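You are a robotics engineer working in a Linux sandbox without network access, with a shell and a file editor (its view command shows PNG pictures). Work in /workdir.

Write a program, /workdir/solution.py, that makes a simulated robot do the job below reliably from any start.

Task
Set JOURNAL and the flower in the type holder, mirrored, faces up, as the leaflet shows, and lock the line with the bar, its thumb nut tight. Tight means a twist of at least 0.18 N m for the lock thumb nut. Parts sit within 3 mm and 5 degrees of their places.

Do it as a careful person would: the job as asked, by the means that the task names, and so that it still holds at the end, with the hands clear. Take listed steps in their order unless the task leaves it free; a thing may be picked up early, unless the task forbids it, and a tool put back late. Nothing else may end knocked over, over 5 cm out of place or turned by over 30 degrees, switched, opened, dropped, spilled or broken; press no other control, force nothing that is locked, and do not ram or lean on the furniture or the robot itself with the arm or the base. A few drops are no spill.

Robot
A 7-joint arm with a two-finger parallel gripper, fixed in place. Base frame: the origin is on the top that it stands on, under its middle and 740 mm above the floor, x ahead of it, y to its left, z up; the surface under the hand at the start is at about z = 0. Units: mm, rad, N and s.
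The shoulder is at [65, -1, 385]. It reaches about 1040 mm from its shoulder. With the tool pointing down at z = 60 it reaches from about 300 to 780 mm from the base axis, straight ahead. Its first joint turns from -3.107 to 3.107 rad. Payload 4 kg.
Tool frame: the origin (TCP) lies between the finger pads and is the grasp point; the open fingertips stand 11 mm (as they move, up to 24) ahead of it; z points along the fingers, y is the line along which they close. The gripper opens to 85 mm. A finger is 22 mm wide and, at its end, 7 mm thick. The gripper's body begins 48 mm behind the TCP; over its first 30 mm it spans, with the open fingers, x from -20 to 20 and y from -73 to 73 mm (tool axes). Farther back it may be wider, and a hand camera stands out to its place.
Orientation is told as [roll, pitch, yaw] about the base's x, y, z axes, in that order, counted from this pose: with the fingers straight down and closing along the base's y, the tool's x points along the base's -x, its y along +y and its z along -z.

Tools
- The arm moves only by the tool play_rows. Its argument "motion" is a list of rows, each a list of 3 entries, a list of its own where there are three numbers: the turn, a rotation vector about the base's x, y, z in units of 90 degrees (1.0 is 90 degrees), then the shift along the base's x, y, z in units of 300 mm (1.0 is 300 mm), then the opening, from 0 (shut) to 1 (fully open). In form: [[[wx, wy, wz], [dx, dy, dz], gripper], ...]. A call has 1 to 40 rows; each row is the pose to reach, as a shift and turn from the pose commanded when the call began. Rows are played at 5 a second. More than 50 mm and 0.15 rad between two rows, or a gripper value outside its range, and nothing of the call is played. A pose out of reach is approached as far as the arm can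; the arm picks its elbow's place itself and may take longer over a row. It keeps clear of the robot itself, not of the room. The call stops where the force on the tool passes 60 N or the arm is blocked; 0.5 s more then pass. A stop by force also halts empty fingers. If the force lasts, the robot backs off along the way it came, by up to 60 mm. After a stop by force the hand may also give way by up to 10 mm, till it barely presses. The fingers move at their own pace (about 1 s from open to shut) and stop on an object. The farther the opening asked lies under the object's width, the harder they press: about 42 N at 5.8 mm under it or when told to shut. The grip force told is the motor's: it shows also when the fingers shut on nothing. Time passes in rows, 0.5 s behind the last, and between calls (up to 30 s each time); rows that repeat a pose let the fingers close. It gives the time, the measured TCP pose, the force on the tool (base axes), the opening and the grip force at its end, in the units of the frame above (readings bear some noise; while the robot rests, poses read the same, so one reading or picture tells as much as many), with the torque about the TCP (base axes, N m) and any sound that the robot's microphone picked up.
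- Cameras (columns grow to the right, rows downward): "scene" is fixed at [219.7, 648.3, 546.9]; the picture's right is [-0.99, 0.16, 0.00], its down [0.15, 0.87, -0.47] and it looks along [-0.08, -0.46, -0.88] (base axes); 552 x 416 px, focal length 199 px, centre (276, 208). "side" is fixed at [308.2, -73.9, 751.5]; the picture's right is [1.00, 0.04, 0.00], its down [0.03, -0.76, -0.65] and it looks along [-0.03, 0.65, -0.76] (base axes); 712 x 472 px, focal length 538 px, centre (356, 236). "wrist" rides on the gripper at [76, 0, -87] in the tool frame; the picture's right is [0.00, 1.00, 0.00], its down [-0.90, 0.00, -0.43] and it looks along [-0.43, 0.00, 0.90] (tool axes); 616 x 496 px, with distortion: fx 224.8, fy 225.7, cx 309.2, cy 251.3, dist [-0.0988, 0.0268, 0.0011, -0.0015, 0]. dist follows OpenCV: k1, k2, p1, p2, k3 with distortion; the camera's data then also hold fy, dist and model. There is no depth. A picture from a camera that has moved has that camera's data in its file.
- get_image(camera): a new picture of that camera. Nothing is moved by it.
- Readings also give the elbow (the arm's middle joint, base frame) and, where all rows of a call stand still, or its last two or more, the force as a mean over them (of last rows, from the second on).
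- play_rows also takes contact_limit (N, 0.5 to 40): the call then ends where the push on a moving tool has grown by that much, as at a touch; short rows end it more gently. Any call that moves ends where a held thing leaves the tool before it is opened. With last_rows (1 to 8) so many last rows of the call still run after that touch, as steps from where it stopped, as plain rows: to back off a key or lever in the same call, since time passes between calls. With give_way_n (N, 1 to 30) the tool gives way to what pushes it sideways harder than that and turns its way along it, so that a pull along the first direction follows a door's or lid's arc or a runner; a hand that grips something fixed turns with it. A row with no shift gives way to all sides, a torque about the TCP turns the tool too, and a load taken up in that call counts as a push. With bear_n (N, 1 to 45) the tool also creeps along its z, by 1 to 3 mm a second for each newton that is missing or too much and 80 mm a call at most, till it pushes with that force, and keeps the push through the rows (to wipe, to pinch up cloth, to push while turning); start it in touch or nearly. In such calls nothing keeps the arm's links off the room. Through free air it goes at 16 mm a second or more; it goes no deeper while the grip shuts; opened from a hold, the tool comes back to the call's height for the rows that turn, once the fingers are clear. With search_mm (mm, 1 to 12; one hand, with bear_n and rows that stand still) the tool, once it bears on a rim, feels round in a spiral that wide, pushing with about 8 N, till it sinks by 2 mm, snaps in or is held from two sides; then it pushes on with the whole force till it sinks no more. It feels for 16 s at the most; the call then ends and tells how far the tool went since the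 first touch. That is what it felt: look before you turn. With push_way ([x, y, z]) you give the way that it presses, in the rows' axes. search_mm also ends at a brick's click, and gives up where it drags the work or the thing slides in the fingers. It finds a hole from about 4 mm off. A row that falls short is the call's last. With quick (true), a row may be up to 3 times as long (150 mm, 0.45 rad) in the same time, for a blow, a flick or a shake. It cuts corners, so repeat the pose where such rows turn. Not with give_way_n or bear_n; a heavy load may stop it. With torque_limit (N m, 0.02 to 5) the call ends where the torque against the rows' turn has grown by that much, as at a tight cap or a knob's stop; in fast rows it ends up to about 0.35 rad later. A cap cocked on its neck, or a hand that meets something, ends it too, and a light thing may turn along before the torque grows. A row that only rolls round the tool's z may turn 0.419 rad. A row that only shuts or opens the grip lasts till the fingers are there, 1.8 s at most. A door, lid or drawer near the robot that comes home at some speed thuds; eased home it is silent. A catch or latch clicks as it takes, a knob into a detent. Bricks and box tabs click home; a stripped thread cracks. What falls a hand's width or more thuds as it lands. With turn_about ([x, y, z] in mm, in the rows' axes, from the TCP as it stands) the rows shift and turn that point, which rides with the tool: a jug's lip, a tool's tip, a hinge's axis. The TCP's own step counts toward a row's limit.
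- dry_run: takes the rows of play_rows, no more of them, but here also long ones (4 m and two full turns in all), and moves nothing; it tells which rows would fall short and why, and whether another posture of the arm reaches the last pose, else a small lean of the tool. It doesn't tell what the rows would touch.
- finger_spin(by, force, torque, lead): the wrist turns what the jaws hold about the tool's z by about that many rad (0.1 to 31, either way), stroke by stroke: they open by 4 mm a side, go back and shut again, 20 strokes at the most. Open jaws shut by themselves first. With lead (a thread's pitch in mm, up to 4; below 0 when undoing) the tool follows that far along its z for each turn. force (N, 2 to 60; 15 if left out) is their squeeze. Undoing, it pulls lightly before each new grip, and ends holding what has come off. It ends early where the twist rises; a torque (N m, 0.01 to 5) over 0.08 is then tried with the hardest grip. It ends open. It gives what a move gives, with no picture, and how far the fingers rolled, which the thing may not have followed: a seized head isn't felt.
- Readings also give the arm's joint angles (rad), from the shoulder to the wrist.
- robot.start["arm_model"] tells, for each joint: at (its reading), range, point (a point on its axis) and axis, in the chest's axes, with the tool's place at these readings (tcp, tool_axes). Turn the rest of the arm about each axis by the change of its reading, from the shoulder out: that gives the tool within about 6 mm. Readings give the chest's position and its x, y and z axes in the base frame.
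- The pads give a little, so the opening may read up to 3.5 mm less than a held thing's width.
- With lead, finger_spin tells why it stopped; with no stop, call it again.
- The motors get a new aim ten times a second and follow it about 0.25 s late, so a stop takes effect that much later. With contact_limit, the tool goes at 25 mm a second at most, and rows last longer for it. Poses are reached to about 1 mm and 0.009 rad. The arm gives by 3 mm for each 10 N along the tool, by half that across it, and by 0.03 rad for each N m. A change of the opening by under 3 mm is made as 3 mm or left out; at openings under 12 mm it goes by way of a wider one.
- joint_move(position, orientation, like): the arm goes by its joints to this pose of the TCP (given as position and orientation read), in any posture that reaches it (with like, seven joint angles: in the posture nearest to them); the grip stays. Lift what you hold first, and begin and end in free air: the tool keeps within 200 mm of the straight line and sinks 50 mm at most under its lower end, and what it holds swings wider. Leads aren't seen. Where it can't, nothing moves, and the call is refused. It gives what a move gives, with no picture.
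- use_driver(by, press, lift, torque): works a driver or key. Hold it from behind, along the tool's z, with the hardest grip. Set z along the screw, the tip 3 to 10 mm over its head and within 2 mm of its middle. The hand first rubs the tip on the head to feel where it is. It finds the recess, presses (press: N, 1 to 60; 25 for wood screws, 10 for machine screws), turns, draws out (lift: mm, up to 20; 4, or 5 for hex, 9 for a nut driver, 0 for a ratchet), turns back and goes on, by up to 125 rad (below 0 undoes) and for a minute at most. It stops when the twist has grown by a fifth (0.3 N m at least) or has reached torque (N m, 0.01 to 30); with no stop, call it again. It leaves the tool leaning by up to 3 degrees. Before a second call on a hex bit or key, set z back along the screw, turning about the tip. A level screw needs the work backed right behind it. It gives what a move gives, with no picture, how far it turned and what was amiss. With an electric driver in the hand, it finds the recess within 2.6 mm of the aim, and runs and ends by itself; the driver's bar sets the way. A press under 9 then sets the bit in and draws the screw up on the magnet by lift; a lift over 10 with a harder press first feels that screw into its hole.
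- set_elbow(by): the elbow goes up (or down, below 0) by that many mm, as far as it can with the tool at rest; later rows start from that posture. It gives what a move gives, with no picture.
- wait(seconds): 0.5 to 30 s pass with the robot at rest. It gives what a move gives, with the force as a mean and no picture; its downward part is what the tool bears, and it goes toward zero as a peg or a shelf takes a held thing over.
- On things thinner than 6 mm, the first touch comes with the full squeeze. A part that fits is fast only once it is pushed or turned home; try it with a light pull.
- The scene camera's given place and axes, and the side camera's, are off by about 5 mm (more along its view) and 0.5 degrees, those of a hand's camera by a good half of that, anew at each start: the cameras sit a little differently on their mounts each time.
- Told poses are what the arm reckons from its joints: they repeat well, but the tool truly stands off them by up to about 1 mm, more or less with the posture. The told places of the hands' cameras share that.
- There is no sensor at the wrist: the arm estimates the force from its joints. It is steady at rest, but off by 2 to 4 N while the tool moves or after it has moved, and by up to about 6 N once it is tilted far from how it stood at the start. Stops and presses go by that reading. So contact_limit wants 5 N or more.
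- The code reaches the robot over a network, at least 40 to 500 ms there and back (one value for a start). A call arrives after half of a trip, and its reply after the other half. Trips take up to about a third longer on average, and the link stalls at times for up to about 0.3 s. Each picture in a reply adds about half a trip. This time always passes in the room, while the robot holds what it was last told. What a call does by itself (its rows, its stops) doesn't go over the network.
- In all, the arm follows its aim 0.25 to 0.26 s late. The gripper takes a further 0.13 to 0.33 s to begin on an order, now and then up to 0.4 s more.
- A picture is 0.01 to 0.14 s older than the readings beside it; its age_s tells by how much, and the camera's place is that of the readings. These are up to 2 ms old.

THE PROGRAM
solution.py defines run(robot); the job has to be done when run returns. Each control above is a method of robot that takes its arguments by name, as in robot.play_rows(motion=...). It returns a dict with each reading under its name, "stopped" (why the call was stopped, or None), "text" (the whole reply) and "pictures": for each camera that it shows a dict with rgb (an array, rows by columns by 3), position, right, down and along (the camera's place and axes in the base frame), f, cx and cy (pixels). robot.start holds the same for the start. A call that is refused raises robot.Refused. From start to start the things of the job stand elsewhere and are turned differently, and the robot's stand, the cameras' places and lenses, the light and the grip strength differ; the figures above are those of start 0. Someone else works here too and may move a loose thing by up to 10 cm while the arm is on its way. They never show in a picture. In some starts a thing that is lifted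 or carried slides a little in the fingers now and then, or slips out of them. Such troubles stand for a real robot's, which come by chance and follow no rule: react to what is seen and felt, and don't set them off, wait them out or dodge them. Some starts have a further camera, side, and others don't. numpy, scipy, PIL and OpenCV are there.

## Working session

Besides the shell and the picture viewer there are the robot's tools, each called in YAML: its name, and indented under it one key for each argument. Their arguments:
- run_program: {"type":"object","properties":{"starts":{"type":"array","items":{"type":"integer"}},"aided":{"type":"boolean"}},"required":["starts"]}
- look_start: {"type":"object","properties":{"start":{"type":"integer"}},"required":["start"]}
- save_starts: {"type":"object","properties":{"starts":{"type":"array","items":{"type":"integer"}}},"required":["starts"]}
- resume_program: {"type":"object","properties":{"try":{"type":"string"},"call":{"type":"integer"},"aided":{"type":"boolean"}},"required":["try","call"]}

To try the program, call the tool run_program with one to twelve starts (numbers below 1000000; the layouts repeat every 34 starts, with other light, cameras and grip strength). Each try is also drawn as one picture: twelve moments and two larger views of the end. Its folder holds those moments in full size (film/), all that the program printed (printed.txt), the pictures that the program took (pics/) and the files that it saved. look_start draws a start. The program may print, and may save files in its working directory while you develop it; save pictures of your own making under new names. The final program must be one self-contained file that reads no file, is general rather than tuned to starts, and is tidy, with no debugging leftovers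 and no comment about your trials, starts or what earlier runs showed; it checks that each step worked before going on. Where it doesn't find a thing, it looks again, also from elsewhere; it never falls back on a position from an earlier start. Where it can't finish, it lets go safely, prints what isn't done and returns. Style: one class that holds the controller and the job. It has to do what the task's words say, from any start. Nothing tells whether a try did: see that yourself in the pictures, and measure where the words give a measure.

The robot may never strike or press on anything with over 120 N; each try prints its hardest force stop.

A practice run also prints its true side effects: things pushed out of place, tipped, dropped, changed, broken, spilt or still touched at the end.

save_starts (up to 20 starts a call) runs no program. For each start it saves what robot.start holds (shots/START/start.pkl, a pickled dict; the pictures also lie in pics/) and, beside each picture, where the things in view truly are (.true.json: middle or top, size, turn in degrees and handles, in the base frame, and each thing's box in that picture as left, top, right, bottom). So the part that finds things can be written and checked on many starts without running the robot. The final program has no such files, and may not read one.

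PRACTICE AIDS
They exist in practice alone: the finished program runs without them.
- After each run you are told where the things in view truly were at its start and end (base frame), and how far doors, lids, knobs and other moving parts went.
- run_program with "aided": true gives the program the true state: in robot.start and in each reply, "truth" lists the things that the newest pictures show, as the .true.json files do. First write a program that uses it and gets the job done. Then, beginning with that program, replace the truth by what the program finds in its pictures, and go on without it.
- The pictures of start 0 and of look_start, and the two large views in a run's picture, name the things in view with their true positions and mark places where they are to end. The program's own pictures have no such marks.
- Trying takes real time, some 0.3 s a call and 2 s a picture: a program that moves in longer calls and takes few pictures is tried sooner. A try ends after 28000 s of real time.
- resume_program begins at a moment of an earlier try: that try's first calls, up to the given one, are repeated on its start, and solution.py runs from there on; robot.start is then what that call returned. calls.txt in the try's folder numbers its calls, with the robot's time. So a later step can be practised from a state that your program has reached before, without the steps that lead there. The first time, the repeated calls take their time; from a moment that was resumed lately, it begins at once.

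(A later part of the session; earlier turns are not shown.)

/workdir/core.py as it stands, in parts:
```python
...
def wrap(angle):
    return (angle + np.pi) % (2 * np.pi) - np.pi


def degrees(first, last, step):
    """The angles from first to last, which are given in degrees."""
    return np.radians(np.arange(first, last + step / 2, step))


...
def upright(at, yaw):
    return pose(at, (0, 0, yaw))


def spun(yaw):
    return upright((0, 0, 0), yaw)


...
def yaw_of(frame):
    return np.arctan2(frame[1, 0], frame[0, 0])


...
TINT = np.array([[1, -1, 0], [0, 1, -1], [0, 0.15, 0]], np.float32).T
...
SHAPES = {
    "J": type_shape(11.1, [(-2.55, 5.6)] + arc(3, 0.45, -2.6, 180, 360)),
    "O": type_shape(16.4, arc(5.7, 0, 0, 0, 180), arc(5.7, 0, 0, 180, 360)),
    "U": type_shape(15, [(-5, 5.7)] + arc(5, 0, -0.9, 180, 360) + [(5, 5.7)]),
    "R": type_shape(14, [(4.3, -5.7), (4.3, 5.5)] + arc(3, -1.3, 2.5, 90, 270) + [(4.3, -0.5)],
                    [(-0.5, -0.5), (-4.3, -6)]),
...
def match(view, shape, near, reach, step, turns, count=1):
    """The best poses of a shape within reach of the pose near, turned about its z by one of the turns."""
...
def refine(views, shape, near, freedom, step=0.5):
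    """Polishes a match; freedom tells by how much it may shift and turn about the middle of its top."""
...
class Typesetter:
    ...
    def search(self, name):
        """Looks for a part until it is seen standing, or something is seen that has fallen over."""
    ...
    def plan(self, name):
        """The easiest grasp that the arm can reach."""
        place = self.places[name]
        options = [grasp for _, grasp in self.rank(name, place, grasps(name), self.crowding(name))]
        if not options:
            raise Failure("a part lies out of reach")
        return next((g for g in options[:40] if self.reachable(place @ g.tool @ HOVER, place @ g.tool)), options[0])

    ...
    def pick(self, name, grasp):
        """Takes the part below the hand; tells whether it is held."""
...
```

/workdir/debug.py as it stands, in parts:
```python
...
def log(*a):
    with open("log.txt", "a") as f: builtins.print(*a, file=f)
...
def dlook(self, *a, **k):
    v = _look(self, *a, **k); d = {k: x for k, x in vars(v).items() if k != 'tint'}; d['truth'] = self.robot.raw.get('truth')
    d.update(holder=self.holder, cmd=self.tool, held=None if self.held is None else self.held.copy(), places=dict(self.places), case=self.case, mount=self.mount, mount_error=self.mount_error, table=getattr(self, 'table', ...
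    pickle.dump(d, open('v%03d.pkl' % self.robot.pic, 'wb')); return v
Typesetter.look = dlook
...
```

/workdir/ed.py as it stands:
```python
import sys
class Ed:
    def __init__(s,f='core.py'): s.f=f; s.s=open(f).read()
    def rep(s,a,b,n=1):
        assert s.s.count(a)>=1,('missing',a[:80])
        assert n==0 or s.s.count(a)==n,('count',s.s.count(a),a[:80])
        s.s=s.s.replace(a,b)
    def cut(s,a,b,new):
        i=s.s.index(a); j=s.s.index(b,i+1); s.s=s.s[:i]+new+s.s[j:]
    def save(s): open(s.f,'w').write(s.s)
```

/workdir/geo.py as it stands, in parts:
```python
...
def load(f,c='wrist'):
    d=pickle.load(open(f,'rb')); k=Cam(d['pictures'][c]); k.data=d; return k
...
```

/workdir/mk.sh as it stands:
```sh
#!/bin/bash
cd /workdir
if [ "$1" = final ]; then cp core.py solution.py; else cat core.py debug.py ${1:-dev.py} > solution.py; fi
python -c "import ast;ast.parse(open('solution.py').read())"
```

run_program:
  starts: [148,154,155,157,159,160,161,164]
  aided: true

```text
start 148: the program ran to its end; ended at 1106 s after 514 calls; force stops 0; side effects: none; picture: runs/043_start148/film.png
truly, at the start (base frame, mm): letter j type middle [654.0, 123.0, 17.0], turned 5.0 degrees; letter o type middle [612.0, 72.0, 17.0], turned 5.0 degrees; letter u type middle [570.0, 20.0, 17.0], turned 5.0 degrees; letter r type middle [658.0, 75.0, 17.0], turned 5.0 degrees; letter n type middle [566.0, 68.0, 17.0], turned 5.0 degrees; letter a type middle [516.0, 112.0, 17.0], turned 5.0 degrees; letter l type middle [521.0, 64.0, 17.0], turned 5.0 degrees; flower type middle [616.0, 24.0, 17.0], turned 5.0 degrees; lock bar middle [328.0, 81.0, 5.0], turned 56.0 degrees; lock thumb nut middle [291.0, 253.0, 6.0], turned -73.0 degrees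; letter t type middle [525.0, 16.0, 17.0], turned 5.0 degrees; letter d type middle [562.0, 116.0, 17.0], turned 5.0 degrees; letter e type middle [608.0, 119.0, 17.0], turned 5.0 degrees; type case middle [589.0, 70.0, 6.0], turned 5.0 degrees
truly, at the end (base frame, mm): letter j type middle [532.0, 206.0, 52.0], turned 0.0 degrees; letter o type middle [518.0, 206.0, 52.0], turned 1.0 degrees; letter u type middle [502.0, 206.0, 52.0], turned 0.0 degrees; letter r type middle [488.0, 206.0, 52.0], turned 0.0 degrees; letter n type middle [473.0, 206.0, 52.0], turned 0.0 degrees; letter a type middle [456.0, 206.0, 52.0], turned 0.0 degrees; letter l type middle [441.0, 206.0, 52.0], turned 0.0 degrees; flower type middle [426.0, 206.0, 52.0], turned 0.0 degrees; lock bar middle [385.0, 206.0, 44.0], turned 0.0 degrees; lock thumb nut middle [375.0, 206.0, 55.0], turned -116.0 degrees; letter d type middle [562.0, 116.0, 17.0], turned 5.0 degrees; letter e type middle [608.0, 119.0, 17.0], turned 5.0 degrees; letter t type middle [525.0, 16.0, 17.0], turned 5.0 degrees; type case middle [589.0, 70.0, 6.0], turned 5.0 degrees; leaflet middle [539.0, 493.0, 133.0], turned -10.0 degrees

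start 154: the program ran to its end; ended at 1799 s after 789 calls; force stops 0; side effects: none; picture: runs/043_start154/film.png
truly, at the start (base frame, mm): letter j type middle [723.0, 128.0, 17.0], turned -37.0 degrees; letter o type middle [657.0, 117.0, 17.0], turned -37.0 degrees; letter u type middle [592.0, 107.0, 17.0], turned -37.0 degrees; letter r type middle [694.0, 90.0, 17.0], turned -37.0 degrees; letter n type middle [620.0, 145.0, 17.0], turned -37.0 degrees; letter a type middle [613.0, 211.0, 17.0], turned -37.0 degrees; letter l type middle [584.0, 173.0, 17.0], turned -37.0 degrees; flower type middle [628.0, 79.0, 17.0], turned -37.0 degrees; lock bar middle [397.0, 364.0, 5.0], turned 42.0 degrees; lock thumb nut middle [186.0, 332.0, 6.0], turned 84.0 degrees; leaflet middle [411.0, 527.0, 133.0], turned -3.0 degrees; letter t type middle [555.0, 134.0, 17.0], turned -37.0 degrees; letter d type middle [649.0, 183.0, 17.0], turned -37.0 degrees; type case middle [639.0, 131.0, 6.0], turned -37.0 degrees
truly, at the end (base frame, mm): letter j type middle [482.0, 206.0, 52.0], turned 0.0 degrees; letter o type middle [468.0, 206.0, 52.0], turned -90.0 degrees; letter u type middle [452.0, 206.0, 52.0], turned 1.0 degrees; letter r type middle [437.0, 206.0, 52.0], turned 0.0 degrees; letter n type middle [423.0, 206.0, 52.0], turned -180.0 degrees; letter a type middle [406.0, 206.0, 52.0], turned 0.0 degrees; letter l type middle [391.0, 206.0, 52.0], turned 0.0 degrees; flower type middle [375.0, 206.0, 52.0], turned 0.0 degrees; lock bar middle [335.0, 206.0, 44.0], turned 0.0 degrees; lock thumb nut middle [325.0, 206.0, 55.0], turned 109.0 degrees; letter t type middle [556.0, 134.0, 17.0], turned -34.0 degrees; letter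 d type middle [649.0, 183.0, 17.0], turned -37.0 degrees; type case middle [639.0, 131.0, 6.0], turned -37.0 degrees; leaflet middle [411.0, 527.0, 133.0], turned -3.0 degrees; letter e type middle [686.0, 156.0, 17.0], turned -37.0 degrees

start 155: the program ran to its end; ended at 951 s after 463 calls; force stops 0; side effects: none; picture: runs/043_start155/film.png
truly, at the start (base frame, mm): letter j type middle [791.0, 242.0, 17.0], turned 12.0 degrees; letter o type middle [755.0, 186.0, 17.0], turned 12.0 degrees; letter u type middle [720.0, 130.0, 17.0], turned 12.0 degrees; letter r type middle [800.0, 195.0, 17.0], turned 12.0 degrees; letter n type middle [710.0, 177.0, 17.0], turned 12.0 degrees; letter a type middle [655.0, 215.0, 17.0], turned 12.0 degrees; letter l type middle [665.0, 168.0, 17.0], turned 12.0 degrees; flower type middle [765.0, 139.0, 17.0], turned 12.0 degrees; lock bar middle [220.0, 321.0, 5.0], turned 75.0 degrees; lock thumb nut middle [342.0, 74.0, 6.0], turned -50.0 degrees; letter t type middle [675.0, 121.0, 17.0], turned 12.0 degrees; type case middle [733.0, 181.0, 6.0], turned 12.0 degrees; letter d type middle [701.0, 224.0, 17.0], turned 12.0 degrees
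truly, at the end (base frame, mm): letter j type middle [532.0, 256.0, 52.0], turned 0.0 degrees; letter o type middle [519.0, 256.0, 52.0], turned 180.0 degrees; letter u type middle [503.0, 256.0, 52.0], turned 0.0 degrees; letter r type middle [488.0, 256.0, 52.0], turned 0.0 degrees; letter n type middle [473.0, 256.0, 52.0], turned 0.0 degrees; letter a type middle [456.0, 256.0, 52.0], turned 0.0 degrees; letter l type middle [441.0, 256.0, 52.0], turned 1.0 degrees; flower type middle [426.0, 256.0, 52.0], turned 1.0 degrees; lock bar middle [385.0, 256.0, 44.0], turned 0.0 degrees; lock thumb nut middle [375.0, 256.0, 55.0], turned 69.0 degrees; leaflet middle [536.0, 543.0, 133.0], turned -16.0 degrees; letter d type middle [701.0, 224.0, 17.0], turned 12.0 degrees; letter t type middle [675.0, 121.0, 17.0], turned 12.0 degrees; letter e type middle [746.0, 233.0, 17.0], turned 12.0 degrees; type case middle [733.0, 181.0, 6.0], turned 12.0 degrees

start 157: the program ran to its end; ended at 1354 s after 688 calls; force stops 0; side effects: none; picture: runs/043_start157/film.png
truly, at the start (base frame, mm): letter j type middle [731.0, 97.0, 17.0], turned 27.0 degrees; letter o type middle [711.0, 34.0, 17.0], turned 27.0 degrees; letter u type middle [692.0, -30.0, 17.0], turned 27.0 degrees; letter r type middle [752.0, 54.0, 17.0], turned 27.0 degrees; letter n type middle [670.0, 13.0, 17.0], turned 27.0 degrees; letter a type middle [607.0, 35.0, 17.0], turned 27.0 degrees; letter l type middle [629.0, -8.0, 17.0], turned 27.0 degrees; flower type middle [733.0, -9.0, 17.0], turned 27.0 degrees; lock bar middle [335.0, 73.0, 5.0], turned -53.0 degrees; lock thumb nut middle [244.0, 72.0, 6.0], turned 130.0 degrees; letter d type middle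 [648.0, 56.0, 17.0], turned 27.0 degrees; letter t type middle [651.0, -51.0, 17.0], turned 27.0 degrees; letter e type middle [689.0, 76.0, 17.0], turned 27.0 degrees; leaflet middle [529.0, 343.0, 133.0], turned -14.0 degrees; type case middle [691.0, 23.0, 6.0], turned 27.0 degrees
truly, at the end (base frame, mm): letter j type middle [582.0, 157.0, 52.0], turned 0.0 degrees; letter o type middle [568.0, 156.0, 52.0], turned 1.0 degrees; letter u type middle [552.0, 157.0, 52.0], turned 0.0 degrees; letter r type middle [538.0, 157.0, 52.0], turned 0.0 degrees; letter n type middle [523.0, 157.0, 52.0], turned 180.0 degrees; letter a type middle [506.0, 156.0, 52.0], turned 0.0 degrees; letter l type middle [491.0, 156.0, 52.0], turned 0.0 degrees; flower type middle [476.0, 156.0, 52.0], turned 0.0 degrees; lock bar middle [435.0, 156.0, 44.0], turned 0.0 degrees; lock thumb nut middle [425.0, 156.0, 55.0], turned -153.0 degrees; leaflet middle [529.0, 343.0, 133.0], turned -14.0 degrees; letter d type middle [648.0, 56.0, 17.0], turned 27.0 degrees; letter e type middle [690.0, 76.0, 17.0], turned 27.0 degrees; type case middle [691.0, 23.0, 6.0], turned 27.0 degrees; letter t type middle [651.0, -51.0, 17.0], turned 27.0 degrees

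start 159: the program ran to its end; ended at 1455 s after 656 calls; force stops 0; side effects: none; picture: runs/043_start159/film.png
truly, at the start (base frame, mm): letter j type middle [790.0, 237.0, 17.0], turned 13.0 degrees; letter o type middle [755.0, 179.0, 17.0], turned 13.0 degrees; letter u type middle [721.0, 122.0, 17.0], turned 13.0 degrees; letter r type middle [800.0, 190.0, 17.0], turned 13.0 degrees; letter n type middle [711.0, 169.0, 17.0], turned 13.0 degrees; letter a type middle [655.0, 206.0, 17.0], turned 13.0 degrees; letter l type middle [666.0, 159.0, 17.0], turned 13.0 degrees; flower type middle [766.0, 133.0, 17.0], turned 13.0 degrees; lock bar middle [332.0, 411.0, 5.0], turned -166.0 degrees; lock thumb nut middle [422.0, 111.0, 6.0], turned 139.0 degrees; letter t type middle [676.0, 112.0, 17.0], turned 13.0 degrees; type case middle [733.0, 174.0, 6.0], turned 13.0 degrees; letter d type middle [700.0, 216.0, 17.0], turned 13.0 degrees
truly, at the end (base frame, mm): letter j type middle [532.0, 256.0, 52.0], turned 0.0 degrees; letter o type middle [518.0, 256.0, 52.0], turned -180.0 degrees; letter u type middle [502.0, 257.0, 52.0], turned 0.0 degrees; letter r type middle [488.0, 257.0, 52.0], turned 0.0 degrees; letter n type middle [473.0, 257.0, 52.0], turned 0.0 degrees; letter a type middle [456.0, 256.0, 52.0], turned 0.0 degrees; letter l type middle [441.0, 256.0, 52.0], turned 0.0 degrees; flower type middle [426.0, 256.0, 52.0], turned 0.0 degrees; lock bar middle [384.0, 257.0, 44.0], turned 0.0 degrees; lock thumb nut middle [375.0, 256.0, 55.0], turned -152.0 degrees; letter d type middle [700.0, 216.0, 17.0], turned 13.0 degrees; letter t type middle [676.0, 112.0, 17.0], turned 13.0 degrees; leaflet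 middle [504.0, 593.0, 133.0], turned 3.0 degrees; letter e type middle [745.0, 226.0, 17.0], turned 12.0 degrees; type case middle [733.0, 174.0, 6.0], turned 13.0 degrees

start 160: the program ran to its end; ended at 1019 s after 456 calls; force stops 0; side effects: none; picture: runs/043_start160/film.png
truly, at the start (base frame, mm): letter j type middle [708.0, 333.0, 17.0], turned -10.0 degrees; letter o type middle [655.0, 293.0, 17.0], turned -10.0 degrees; letter u type middle [601.0, 253.0, 17.0], turned -10.0 degrees; letter r type middle [700.0, 285.0, 17.0], turned -10.0 degrees; letter n type middle [609.0, 301.0, 17.0], turned -10.0 degrees; letter a type middle [572.0, 356.0, 17.0], turned -10.0 degrees; letter l type middle [564.0, 308.0, 17.0], turned -10.0 degrees; flower type middle [647.0, 246.0, 17.0], turned -10.0 degrees; lock bar middle [254.0, 152.0, 5.0], turned 39.0 degrees; lock thumb nut middle [235.0, 371.0, 6.0], turned -9.0 degrees; letter t type middle [556.0, 261.0, 17.0], turned -10.0 degrees; letter d type middle [617.0, 348.0, 17.0], turned -10.0 degrees; type case middle [632.0, 297.0, 6.0], turned -10.0 degrees; letter e type middle [663.0, 340.0, 17.0], turned -10.0 degrees; leaflet middle [425.0, 584.0, 133.0], turned 6.0 degrees
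truly, at the end (base frame, mm): letter j type middle [432.0, 257.0, 52.0], turned 0.0 degrees; letter o type middle [418.0, 256.0, 52.0], turned -180.0 degrees; letter u type middle [402.0, 256.0, 52.0], turned 1.0 degrees; letter r type middle [388.0, 256.0, 52.0], turned 0.0 degrees; letter n type middle [373.0, 256.0, 52.0], turned 0.0 degrees; letter a type middle [356.0, 256.0, 52.0], turned 0.0 degrees; letter l type middle [341.0, 256.0, 52.0], turned 0.0 degrees; flower type middle [326.0, 256.0, 52.0], turned 1.0 degrees; lock bar middle [285.0, 256.0, 44.0], turned 0.0 degrees; lock thumb nut middle [275.0, 256.0, 55.0], turned 155.0 degrees; letter t type middle [556.0, 261.0, 17.0], turned -10.0 degrees; letter d type middle [617.0, 348.0, 17.0], turned -10.0 degrees; leaflet middle [425.0, 584.0, 133.0], turned 6.0 degrees; type case middle [632.0, 297.0, 6.0], turned -10.0 degrees; letter e type middle [663.0, 340.0, 17.0], turned -10.0 degrees

start 161: the program ran to its end; ended at 1263 s after 578 calls; force stops 0; side effects: none; picture: runs/043_start161/film.png
truly, at the start (base frame, mm): letter j type middle [798.0, 253.0, 17.0], turned 17.0 degrees; letter o type middle [768.0, 194.0, 17.0], turned 17.0 degrees; letter u type middle [739.0, 134.0, 17.0], turned 17.0 degrees; letter r type middle [812.0, 207.0, 17.0], turned 17.0 degrees; letter n type middle [724.0, 180.0, 17.0], turned 17.0 degrees; letter a type middle [666.0, 213.0, 17.0], turned 17.0 degrees; letter l type middle [680.0, 167.0, 17.0], turned 17.0 degrees; flower type middle [782.0, 148.0, 17.0], turned 17.0 degrees; lock bar middle [262.0, 247.0, 5.0], turned 163.0 degrees; lock thumb nut middle [241.0, 343.0, 6.0], turned -164.0 degrees; leaflet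 middle [502.0, 442.0, 133.0], turned -6.0 degrees; foil proof board middle [90.0, 436.0, 2.0], turned 6.0 degrees
truly, at the end (base frame, mm): letter j type middle [532.0, 206.0, 52.0], turned 0.0 degrees; letter o type middle [518.0, 206.0, 52.0], turned 0.0 degrees; letter u type middle [503.0, 206.0, 52.0], turned 0.0 degrees; letter r type middle [488.0, 206.0, 52.0], turned 0.0 degrees; letter n type middle [473.0, 206.0, 52.0], turned 0.0 degrees; letter a type middle [456.0, 206.0, 52.0], turned 0.0 degrees; letter l type middle [441.0, 206.0, 52.0], turned 0.0 degrees; flower type middle [425.0, 206.0, 52.0], turned 0.0 degrees; lock bar middle [385.0, 206.0, 44.0], turned 0.0 degrees; lock thumb nut middle [375.0, 206.0, 55.0], turned -136.0 degrees; leaflet middle [502.0, 442.0, 133.0], turned -6.0 degrees; letter t type middle [695.0, 121.0, 17.0], turned 17.0 degrees; letter d type middle [710.0, 226.0, 17.0], turned 17.0 degrees; type case middle [746.0, 187.0, 6.0], turned 17.0 degrees; letter e type middle [754.0, 240.0, 17.0], turned 17.0 degrees

start 164: the program ran to its end; ended at 1439 s after 664 calls; force stops 0; side effects: none; picture: runs/043_start164/film.png
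truly, at the start (base frame, mm): letter j type middle [765.0, 368.0, 17.0], turned -1.0 degrees; letter o type middle [718.0, 321.0, 17.0], turned -1.0 degrees; letter u type middle [671.0, 274.0, 17.0], turned -1.0 degrees; letter r type middle [764.0, 320.0, 17.0], turned -1.0 degrees; letter n type middle [672.0, 322.0, 17.0], turned -1.0 degrees; letter a type middle [627.0, 370.0, 17.0], turned -1.0 degrees; letter l type middle [626.0, 322.0, 17.0], turned -1.0 degrees; flower type middle [717.0, 273.0, 17.0], turned -1.0 degrees; lock bar middle [446.0, 381.0, 5.0], turned -39.0 degrees; lock thumb nut middle [160.0, 99.0, 6.0], turned -90.0 degrees; letter t type middle [625.0, 275.0, 17.0], turned -1.0 degrees; type case middle [695.0, 321.0, 6.0], turned -1.0 degrees; letter d type middle [673.0, 370.0, 17.0], turned -1.0 degrees; letter e type middle [719.0, 369.0, 17.0], turned -1.0 degrees
truly, at the end (base frame, mm): letter j type middle [532.0, 256.0, 52.0], turned 0.0 degrees; letter o type middle [518.0, 256.0, 52.0], turned 0.0 degrees; letter u type middle [503.0, 256.0, 52.0], turned 0.0 degrees; letter r type middle [488.0, 256.0, 52.0], turned -1.0 degrees; letter n type middle [473.0, 256.0, 52.0], turned 0.0 degrees; letter a type middle [456.0, 256.0, 52.0], turned 0.0 degrees; letter l type middle [441.0, 256.0, 52.0], turned 0.0 degrees; flower type middle [426.0, 256.0, 52.0], turned 179.0 degrees; lock bar middle [384.0, 256.0, 44.0], turned -1.0 degrees; lock thumb nut middle [375.0, 256.0, 55.0], turned -32.0 degrees; letter t type middle [625.0, 274.0, 17.0], turned -1.0 degrees; leaflet middle [433.0, 553.0, 133.0], turned -5.0 degrees; letter d type middle [673.0, 370.0, 17.0], turned -1.0 degrees; type case middle [695.0, 321.0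, 6.0], turned -1.0 degrees; letter e type middle [719.0, 369.0, 17.0], turned -1.0 degrees
```

```bash
cd /workdir; cp core.py core_v8.py; python summ.py 043; awk '/===== O/,/===== U/' runs/043_start154/log.txt | grep -E "^   |set_grip<pick|FAKE" | cut -c1-200
```

```text
043_start148 J:Sp O:pp U:p!iSxxiSpg!iSpgRpgiSpgSp R:p!Sp N:p A:p L:p flo:p bar:p[-20.5] nut:pR!iSp[-10.9]g[0.2]pg[0.0]pg[-2.2]iSp[-5.0]ttttttttttttttTttTd1 | END [] cpu 101 
043_start154 J:Sp O:p!Spgp!iSpgiSpgSp!iSpgRiSpd1 U:p!Sp R:p!iSpg[5.2]RiSpd1 N:p!iSciSciSpgiSpgiSpg!iSp!iSpgiSpgRiSpd1 A:p L:p flo:p bar:p!iSp[-20.0] nut:iSp!iSp!iSp[-5.4]ttttttttttttttttTtT T:pd4 | END [] cpu 284 
043_start155 J:Sp[2.4] O:p!iSxpiSpgiSpgSppgp U:p R:p!Spgp N:p A:p L:p!iSpgSp flo:p bar:iSp[-19.8] nut:p[-4.9]ttttttttttttttTT | END [] cpu 78 
043_start157 J:Sp!iSpg[8.0]S?S?pg[-2.2]iSpgSpd2 O:p U:p!iSpg[4.3]iSpgiSpg[2.3]iSpd2 R:p N:p!Sp!iSpg[10.0]iSpgiSpgSpd1 A:p L:p flo:p!Sp bar:p!iSp[-20.0]d4 nut:iiSpg!iSpg[0.1]p!iSp!iSp[-4.3]ttttttttttttttTT | END [] cpu 174 
043_start159 J:Sp!Spg[8.8]p O:p!Sp!iSpg[10.1]iSpg[2.0]Spgp U:p R:xx?Sp!iSpgiSpgSp N:p!iSpg[10.6]iSpgSp A:p L:p flo:p!iSpgiSpgSp!iSpg[13.7]iSpgSp bar:p[-19.9] nut:p[-4.9]ttttttttttttttTT | END [] cpu 207 
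043_start160 J:Sp O:p!iSpgiSpg[2.3]Sp U:p R:p N:p!Sp A:p L:p!RSp flo:p!Sp bar:p!iSp[-20.1] nut:p!iSp[-0.1][-5.0]ttttttttttttttTT | END [] cpu 80 
043_start161 J:Sp O:p!iSpgiSpg[2.0]Sp U:p R:pp N:p A:p!iSpgiSpgSp L:p!iSpgSp!iSpgSpd1 flo:xx?Sp bar:iSp!iSp!iSp[-19.8] nut:iSp[-5.1]ttttttttttttttTT | END [] cpu 160 
043_start164 J:Sp O:p!Sp U:p!iSpgiSpgSp!Sp R:p!Sp!iSpg!iSpgSp!Sp N:p!Sp A:p!iSpgiSpgSp L:p flo:p!iSpg[2.0]Sp bar:p!iSp nut:iSpg!iSpg[0.0]p[-4.9]ttttttttttttttTT | END [] cpu 154 
   PLAN O (-3.8 0.0 36.2|0.0 t0.0) fits
   SIGHT O True [0.9, 0.92] (262.0 -89.4 5.0|-35.5 t0.0) TRUE (262.9 -89.3 5.0|-37.2 t0.0) tilt 0
42 83s  set_grip<pick [652.5, 119.2, 41.4] e[-0.5  0.1  0.2] F [0.1, -0.7, 0.1] o 17.1 19.6 j 0.5 -0.6 0.9 j7 -0.4 el [413. 157. 551.] 
   CHECK_LINE [0.97] ['J']
   SUSPECTS
   SEARCH O (220.2 -94.7 5.0|-18.0 t0.0) missing ['nut'] None
   PLAN O (1.8 6.8 35.2|75.0 t0.0) ROUGH
   SIGHT O True [0.82, 0.92] (220.3 -94.8 5.0|-18.6 t0.0) TRUE (221.9 -94.2 5.0|-19.2 t0.0) tilt 0
54 112s  set_grip<pick [618.6, 117.4, 40.6] e[0.3 0.2 0.4] F [0.0, -1.8, 0.4] o 16.8 20.1 j 0.1 -0.2 0.7 j7 0.9 el [415.  94. 590.] 
   FREE_SPOT (125.4 -215.8 0.0|-30.2 t0.0) (524.9 -5.1 35.2|45.0 t0.0)
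   LOWER 0.6
   PLAN O (-3.8 0.0 36.2|0.0 t0.0) fits
   SIGHT O True [0.75, 0.85] (123.9 -216.9 0.0|-45.9 t0.0) TRUE (125.4 -216.8 0.0|-46.2 t0.0) tilt 0
   PLAN O (-3.8 0.0 36.2|0.0 t0.0) fits
   SIGHT O True [0.73, 0.84] (123.9 -217.0 0.0|-45.8 t0.0) TRUE (125.4 -216.8 0.0|-46.2 t0.0) tilt 0
69 136s  set_grip<pick [515.3, -7.9, 36.5] e[-0.5  0.6  0.3] F [-0.4, -1.3, 0.0] o 16.8 19.7 j 0.4 -0.7 0.5 j7 -0.1 el [397.  80. 625.] 
FAKE drop O (125.0 -214.4 19.0|-44.0 t16.8)
   CHECK_LINE [0.97] ['J']
   SUSPECTS (97.1 -205.7 0.0|-0.2 t0.0) 0.98 (95.8 -206.5 0.0|-0.2 t0.0) 0.97
   ENDS 123: 0.60 125: 0.38
   INSPECT True [0.96, 0.95, 0.95, 0.95] ('type', (21, 15, 17)) ('(96.5 -205.6 0.0|-154.9 t0.0)', 'TRUE letter o type(97.5 -205.7 0.0|25.8 t0.0) tilt 90 top 17.0')
   SEARCH O None missing ['O', 'nut'] ('type', (21, 15, 17))
   PLAN ('type', (21, 15, 17)) (0.0 0.0 26.8|180.0 t0.0) STAGE
92 179s  set_grip<pick [491.4, -0.3, 26.7] e[ 0.3 -0.4 -0.1] F [-0.8, -0.9, 0.4] o 17.1 20.0 j 0.1 -0.3 0.3 j7 0.8 el [397.  23. 635.] 
   FREE_SPOT (95.5 -205.7 0.0|89.8 t0.0) (490.0 -0.0 26.8|-90.0 t0.0)
   LOWER -0.1
   SUSPECTS (94.0 -207.2 0.0|-0.2 t0.0) 0.98 (94.0 -207.2 0.0|-0.2 t0.0) 0.96
   ENDS 125: 0.39 125: 0.60
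   INSPECT True [0.96, 0.95, 0.95, 0.95] ('type', (21, 15, 17)) ('(94.2 -206.6 0.0|88.1 t0.0)', 'TRUE letter o type(95.5 -205.7 0.0|-90.2 t0.0) tilt 90 top 17.0')
   SEARCH O None missing ['O', 'nut'] ('type', (21, 15, 17))
   PLAN ('type', (21, 15, 17)) (15.1 0.0 28.1|0.0 t37.2) fits
115 222s  set_grip<pick [489.2, 14.2, 27.9] e[ 0.1 -0.  -0.2] F [-1.8, -1.5, 0.0] o 16.8 19.4 j 0.4 0.3 0.7 j7 0.8 el [360. 240. 556.] 
   FREE_SPOT (88.0 -213.1 10.5|44.8 t90.0) (462.7 -27.3 25.6|45.0 t52.8)
   LOWER 0.9
   SUSPECTS
   SEARCH O (81.7 -219.5 0.0|-44.7 t0.0) missing ['nut'] None
   PLAN O (-3.8 0.0 36.2|0.0 t0.0) fits
   SIGHT O True [0.74, 0.84] (81.7 -219.6 0.0|-45.0 t0.0) TRUE (82.4 -219.7 0.0|-135.2 t0.0) tilt 0
130 252s  set_grip<pick [473.1, -11.4, 36.1] e[-0.4 -0.2 -0.1] F [-0.2, -0.9, -1.5] o 16.5 19.4 j 0.4 -0.9 0.4 j7 0.1 el [389.  82. 634.] 
   CHECK_LINE [0.96] ['J']
   SUSPECTS (52.9 -80.8 0.0|-0.2 t0.0) 0.97 (52.9 -80.8 0.0|-0.2 t0.0) 0.96
   ENDS 126: 0.41 123: 0.59
   INSPECT True [0.96, 0.95, 0.94, 0.94] ('type', (21, 15, 17)) ('(53.5 -81.3 0.0|95.2 t0.0)', 'TRUE letter o type(54.9 -80.6 0.0|-5.2 t0.0) tilt 90 top 17.0')
   SEARCH O None missing ['O', 'nut'] ('type', (21, 15, 17))
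   PLAN ('type', (21, 15, 17)) (15.1 0.0 28.1|0.0 t37.2) fits
150 286s  set_grip<pick [446.4, 139.3, 28.2] e[ 0.2 -0.   0.1] F [-2.0, -0.8, 1.0] o 16.8 19.5 j 0.4 0.2 0.8 j7 0.8 el [282. 317. 551.] 
   FREE_SPOT (25.4 -149.6 10.5|59.8 t90.0) (405.7 31.6 25.6|60.0 t52.8)
   LOWER 1.1
   LOOK_FOR_CASE (242.8 -73.8 0.0|143.0 t0.0) [0.77]
   SUSPECTS
   SUSPECTS (26.5 -157.0 0.0|-0.2 t0.0) 0.86 (28.9 -156.7 0.0|-0.2 t0.0) 0.85
   INSPECT True [0.93, 0.9, 0.85, 0.8] None None
   SEARCH O (20.8 -157.8 0.0|-29.9 t0.0) missing ['nut'] None
   PLAN O (-3.8 0.0 36.2|0.0 t0.0) fits
   SIGHT O True [0.81, 0.88] (20.8 -157.8 0.0|-29.9 t0.0) TRUE (21.7 -157.5 0.0|-120.2 t0.0) tilt 0
174 346s  set_grip<pick [411.7, 49.8, 36.0] e[-0.1  0.3 -0.2] F [-0.5, -1.2, 0.2] o 16.5 20.0 j 0.1 -0.7 0.2 j7 0.1 el [373.  69. 657.] 
   LOWER -0.1
   GAUGE O [0.84] (53.2 0.3 40.1|0.0 t0.2) held [ 3.89  0.   36.06] TRUE (54.2 0.4 40.0|-90.2 t0.0) tilt 0 dev [-0.98 -0.15  0.03]
   PLAN O (-2.1 0.0 37.9|0.0 t11.5) fits
   SIGHT O True [0.94, 0.94] (73.0 -0.7 40.0|-5.6 t0.0) TRUE (74.2 0.4 40.0|-90.2 t0.0) tilt 0
```

```bash
cd /workdir && python - <<'E'
import glob,re,numpy as np,collections
for f in sorted(glob.glob('runs/04[3]*/log.txt')+glob.glob('runs/03[578]*/log.txt')):
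    L=open(f).read().split('\n'); row=[]; plan=None; off=None; F=0
    for i,l in enumerate(L):
        m=re.match(r'\s+PLAN (\S+) \((\S+) (\S+) (\S+)\|(\S+) t(\S+)\) (\w+)',l)
        if l.strip().startswith('PLAN'): plan=m
        m=re.match(r'\s+SIGHT O True \[.*?\] \(.*?\|(\S+) t.*TRUE \(.*?\|(\S+) t',l)
        if m: off=round((float(m[1])-float(m[2]))/90)%2
        m=re.search(r'set_grip<pick.* o ([-\d.]+) ([-\d.]+)',l)
        if m and plan and plan[1] in list('JOURNAL')+['flower'] and plan[7]=='fits' and 14<float(m[1])<19:
            F=float(m[2]); row.append(plan[1][0]+('X' if plan[1]=='O' and off else '')+m[1])
    print(f[5:17],F,' '.join(row))
E
python -c "
import json;d=json.load(open('/workdir/start0/pics/000_wrist.json'));print(d.keys())"; python - <<'E'
import json,glob
f=sorted(glob.glob('/workdir/shots/*/pics/*side.true.json')+glob.glob('/workdir/shots/*/*.true.json'))[:1]; print(f)
d=json.load(open(f[0])); d=d if isinstance(d,list) else d.get('things',d)
for t in d:
    if ' o ' in t['name'] or 'flower' in t['name']: print(t)
E
```

```text
035_start142 36.3 J17.3 J17.3 O17.3 O17.3 U17.3 R17.3 R16.8 N16.8 A16.8 L16.8 L17.3 f17.3
035_start143 36.4 J16.8 O16.8 U16.8 R16.8 R17.2 N16.8 A16.8 L16.8 L16.8 f17.2
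035_start146 24.9 J17.2 O17.2 O16.8 U17.2 R16.8 N16.8 A16.8 L16.8 f16.8
035_start147 36.9 J16.8 O17.2 U16.8 R17.2 N16.8 A16.8 A17.2 L16.8 L16.8 L16.8 f16.8 f16.8
035_start150 25.8 J17.2 O16.8 U17.2 R17.2 N16.8 A16.8 L17.2 L16.8 f16.8 f16.8
035_start152 34.7 J17.2 J17.2 O16.8 U17.2 R17.2 N16.8 N16.8 A16.8 L16.8 f16.8
037_start144 32.6 J16.6 O16.6 U17.3 U17.3 U16.6 R16.6 R16.6 N16.6 N16.6 A16.6 A16.6 L17.3 L17.3 f16.6 f16.6
037_start147 36.6 J16.8 J16.8 J16.8 O16.8 O17.2 U16.8 U16.8 R17.2 N16.8 N16.8 N16.8 A16.8 L16.8 f16.8 f17.2 f16.8
037_start148 29.8 J16.8 O17.1 U16.8 R16.8 R16.8 R17.1 N16.8 A16.8 A16.8 L16.8 L16.8 f16.8
037_start149 39.0 J16.9 J16.9 O16.9 U16.9 R17.2 R17.2 R16.9 N17.2 A16.9 A16.9 L16.9 f16.9 f16.9 f16.9 f16.9
037_start152 34.7 J16.8 J16.8 J17.2 O17.2 U17.2 R17.2 R17.2 R16.8 N17.2 A16.8 L17.2 f16.8 f17.2 f17.2
037_start16/ 35.0 J17.3 O17.3 U17.3 U16.7 R17.3 N16.7 N16.7 A16.7 A16.7 L16.7 f16.7
038_start154 19.5 J17.1 O17.1 O17.1 U17.1 R16.8 R17.1 N17.1 A16.8 L16.8 f16.8
038_start155 37.2 J16.8 O16.8 O17.2 U17.2 U16.8 R16.8 N16.8 A16.8 L17.2 f16.8 f17.2
038_start156 43.6 J16.9 O16.9 U16.9 R16.9 N16.9 A16.9 L16.9 f16.9
038_start157 30.6 J16.7 O17.3 U16.7 R16.7 N16.7 A16.7 L16.7 f16.7
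038_start159 39.2 J16.8 O16.8 U16.8 R17.2 R16.8 N17.2 A16.8 L17.2 f16.8
038_start160 27.0 J16.8 O16.8 O17.1 O17.1 U17.1 R17.1 N16.8 A16.8 L17.1 f16.8
038_start161 43.0 J16.8 O16.8 U17.1 R16.8 R17.1 N17.1 N16.8 A16.8 L16.8 L17.1 f16.8 f16.8
038_start162 40.9 J16.8 O17.2 U16.8 R17.2 N16.8 A16.8 L17.2 f16.8
038_start163 38.8 J16.7 O16.7 U17.3 R17.3 N16.7 A16.7 L17.3 f16.7
038_start164 29.0 J16.7 O16.7 U16.7 R16.7 R16.7 N16.7 A16.7 L16.7 f17.3
038_start165 32.8 J17.2 O17.2 U17.2 R16.8 N16.8 A17.2 L16.8 f16.8
043_start148 29.6 J16.8 O17.1 O17.1 U16.8 U16.8 R16.8 R17.1 N16.8 A16.8 L17.1 f16.8
043_start154 19.9 J16.8 O17.1 O16.8 OX16.5 OX16.5 U16.8 U17.1 R16.8 R16.8 N16.8 N16.8 N16.8 A16.8 L17.1 f17.1
043_start155 37.5 J16.8 O17.2 OX16.8 OX16.3 O17.2 U16.8 R16.8 R16.8 N17.2 A16.8 L17.2 L16.8 f17.2
043_start157 30.7 J16.7 J16.7 O17.3 U16.7 U16.7 R16.7 N17.3 N16.7 N16.7 A16.7 L16.7 f16.7 f16.7
043_start159 39.3 J17.2 J16.8 O16.8 O16.8 OX16.4 O16.8 U16.8 R17.2 R16.8 N17.2 N16.8 A16.8 L16.8 f16.8 f16.8 f16.8
043_start160 26.9 J16.8 O16.8 O16.8 U16.8 R17.1 N17.1 N16.8 A16.8 L17.1 L16.8 f16.8 f16.8
043_start161 42.7 J16.8 O17.1 O17.1 U16.8 R17.1 R17.1 N16.8 A16.8 A16.8 L16.8 L16.8 L16.8 f16.8
043_start164 29.0 J16.7 O17.3 O16.7 U16.7 U16.7 U16.7 R16.7 R17.3 R17.3 R16.7 N16.7 N16.7 A16.7 A16.7 L16.7 f17.3 f16.7
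dict_keys(['position', 'right', 'down', 'along', 'f', 'cx', 'cy', 'fy', 'dist', 'model', 'age_s'])
['/workdir/shots/0/pics/000_side.true.json']
{'name': 'letter o type', 'centre': [369.0, 653.0, 17.0], 'size': [17.0, 17.0, 23.0], 'yaw': 30.0, 'tilt': 0, 'foot_top_z': [5.0, 28.0], 'box': [395, 193, 407, 209]}
{'name': 'flower type', 'centre': [393.0, 611.0, 17.0], 'size': [19.0, 17.0, 23.0], 'yaw': 30.0, 'tilt': 0, 'foot_top_z': [5.0, 28.0], 'box': [407, 208, 421, 225]}
```

```bash
cd /workdir && cat > t_o.py <<'E'
import glob,pickle,re,numpy as np
from core import *
out=[]
for f in sorted(glob.glob('runs/0[234]*/log.txt')):
    L=open(f).read().split('\n')
    for i,l in enumerate(L):
        if re.match(r'\s+SIGHT O True.*TRUE',l):
            n=int(re.search(r'pic (\d+)',L[i-1])[1]); d=pickle.load(open(f.replace('log.txt','v%03d.pkl'%n),'rb'))
            v=Record(**d); v.tint=np.log(v.rgb.astype(np.float32)+12)@TINT
            t=[t for t in d['truth'] if t['name']=='letter o type'][0]
            P=upright(t['centre'][:2]+[t['foot_top_z'][0]],np.radians(t['yaw']))
            if t['foot_top_z'][0]>20 or t['tilt']: continue
            P=match(v,SHAPES['O'],P,6,0.5,[0])[0].pose
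            s=[refine([v],SHAPES['O'],P@spun(a),(3,3,0,0,0,0.3),0.3).score for a in (0,np.pi/2)]
            rel=np.degrees(wrap(yaw_of(v.tool)-yaw_of(P)))
            print(f[5:17],'z%d'%P[2,3],'rel %4.0f'%rel,'%.3f %+.3f'%(s[0],s[0]-s[1]))
E
python t_o.py | awk '{printf "%s | ", $0; if (NR%3==0) print ""}'
```

```text
020_start111 z5 rel    0 0.884 +0.021 | 020_start112 z5 rel    1 0.893 +0.015 | 020_start113 z5 rel    2 0.830 +0.010 | 
020_start114 z5 rel   -0 0.854 +0.015 | 020_start115 z5 rel    1 0.903 +0.017 | 020_start117 z5 rel   -0 0.887 +0.018 | 
020_start119 z5 rel    1 0.885 +0.015 | 020_start120 z5 rel    0 0.896 +0.021 | 020_start121 z5 rel    0 0.865 +0.010 | 
020_start122 z5 rel    3 0.896 +0.017 | 020_start123 z5 rel    0 0.855 +0.013 | 020_start124 z5 rel   -1 0.897 +0.019 | 
021_start125 z5 rel   10 0.867 +0.013 | 021_start125 z5 rel   -1 0.803 +0.003 | 021_start125 z5 rel    2 0.889 +0.011 | 
021_start125 z0 rel    0 0.831 +0.013 | 021_start125 z0 rel   92 0.771 -0.004 | 021_start125 z0 rel   92 0.780 +0.001 | 
021_start125 z0 rel    0 0.827 +0.013 | 021_start126 z5 rel    3 0.823 +0.007 | 021_start126 z0 rel -180 0.837 +0.016 | 
021_start127 z5 rel   -2 0.789 +0.011 | 021_start129 z5 rel    1 0.891 +0.013 | 021_start129 z5 rel   -0 0.904 +0.017 | 
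035_start142 z5 rel    2 0.870 +0.012 | 035_start142 z0 rel -178 0.765 +0.010 | 035_start143 z5 rel    0 0.869 +0.020 | 
035_start146 z5 rel    1 0.869 +0.013 | 035_start147 z5 rel    1 0.864 +0.012 | 035_start150 z5 rel  178 0.849 +0.012 | 
035_start152 z5 rel   -0 0.845 +0.013 | 037_start144 z5 rel    1 0.884 +0.019 | 037_start147 z5 rel    1 0.862 +0.012 | 
037_start148 z5 rel   -0 0.863 +0.013 | 037_start149 z5 rel   -1 0.904 +0.015 | 037_start152 z5 rel   -1 0.850 +0.013 | 
037_start16/ z5 rel    0 0.886 +0.024 | 043_start148 z5 rel    2 0.862 +0.013 | 043_start154 z5 rel    3 0.876 +0.008 | 
043_start154 z5 rel   76 0.775 +0.004 | 043_start154 z0 rel   16 0.730 -0.001 | 043_start154 z0 rel   -0 0.716 +0.005 | 
043_start154 z0 rel   90 0.726 +0.003 | 043_start154 z0 rel   90 0.798 +0.011 | 043_start155 z5 rel    2 0.843 +0.008 | 
043_start155 z0 rel   92 0.806 +0.009 | 043_start155 z0 rel -180 0.838 +0.013 | 043_start157 z5 rel    1 0.848 +0.014 | 
043_start159 z5 rel    2 0.865 +0.011 | 043_start159 z5 rel    1 0.878 +0.009 | 043_start159 z0 rel   90 0.842 +0.000 | 
043_start159 z0 rel  180 0.863 +0.018 | 043_start160 z5 rel    3 0.877 +0.014 | 043_start160 z0 rel -180 0.830 +0.016 | 
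043_start161 z5 rel   -0 0.866 +0.020 | 043_start161 z0 rel    3 0.856 +0.022 | 043_start164 z5 rel    1 0.903 +0.015 | 
043_start164 z0 rel   -0 0.832 +0.025 | 
```

```bash
cd /workdir && python - <<'E'
from ed import Ed
e=Ed()
e.rep('''            if name == "O" and self.toppled and width < 16.5 and grasp.span == 17:
''','''            if name == "O" and self.toppled and grasp.span == 17 and width < 16.55:  # it stands crosswise
''')
e.save()
E
./mk.sh final && cmp core.py solution.py && cp core.py core_v9.py && grep -n "16.55" solution.py
```

```text
1121:            if name == "O" and self.toppled and grasp.span == 17 and width < 16.55:  # it stands crosswise
```

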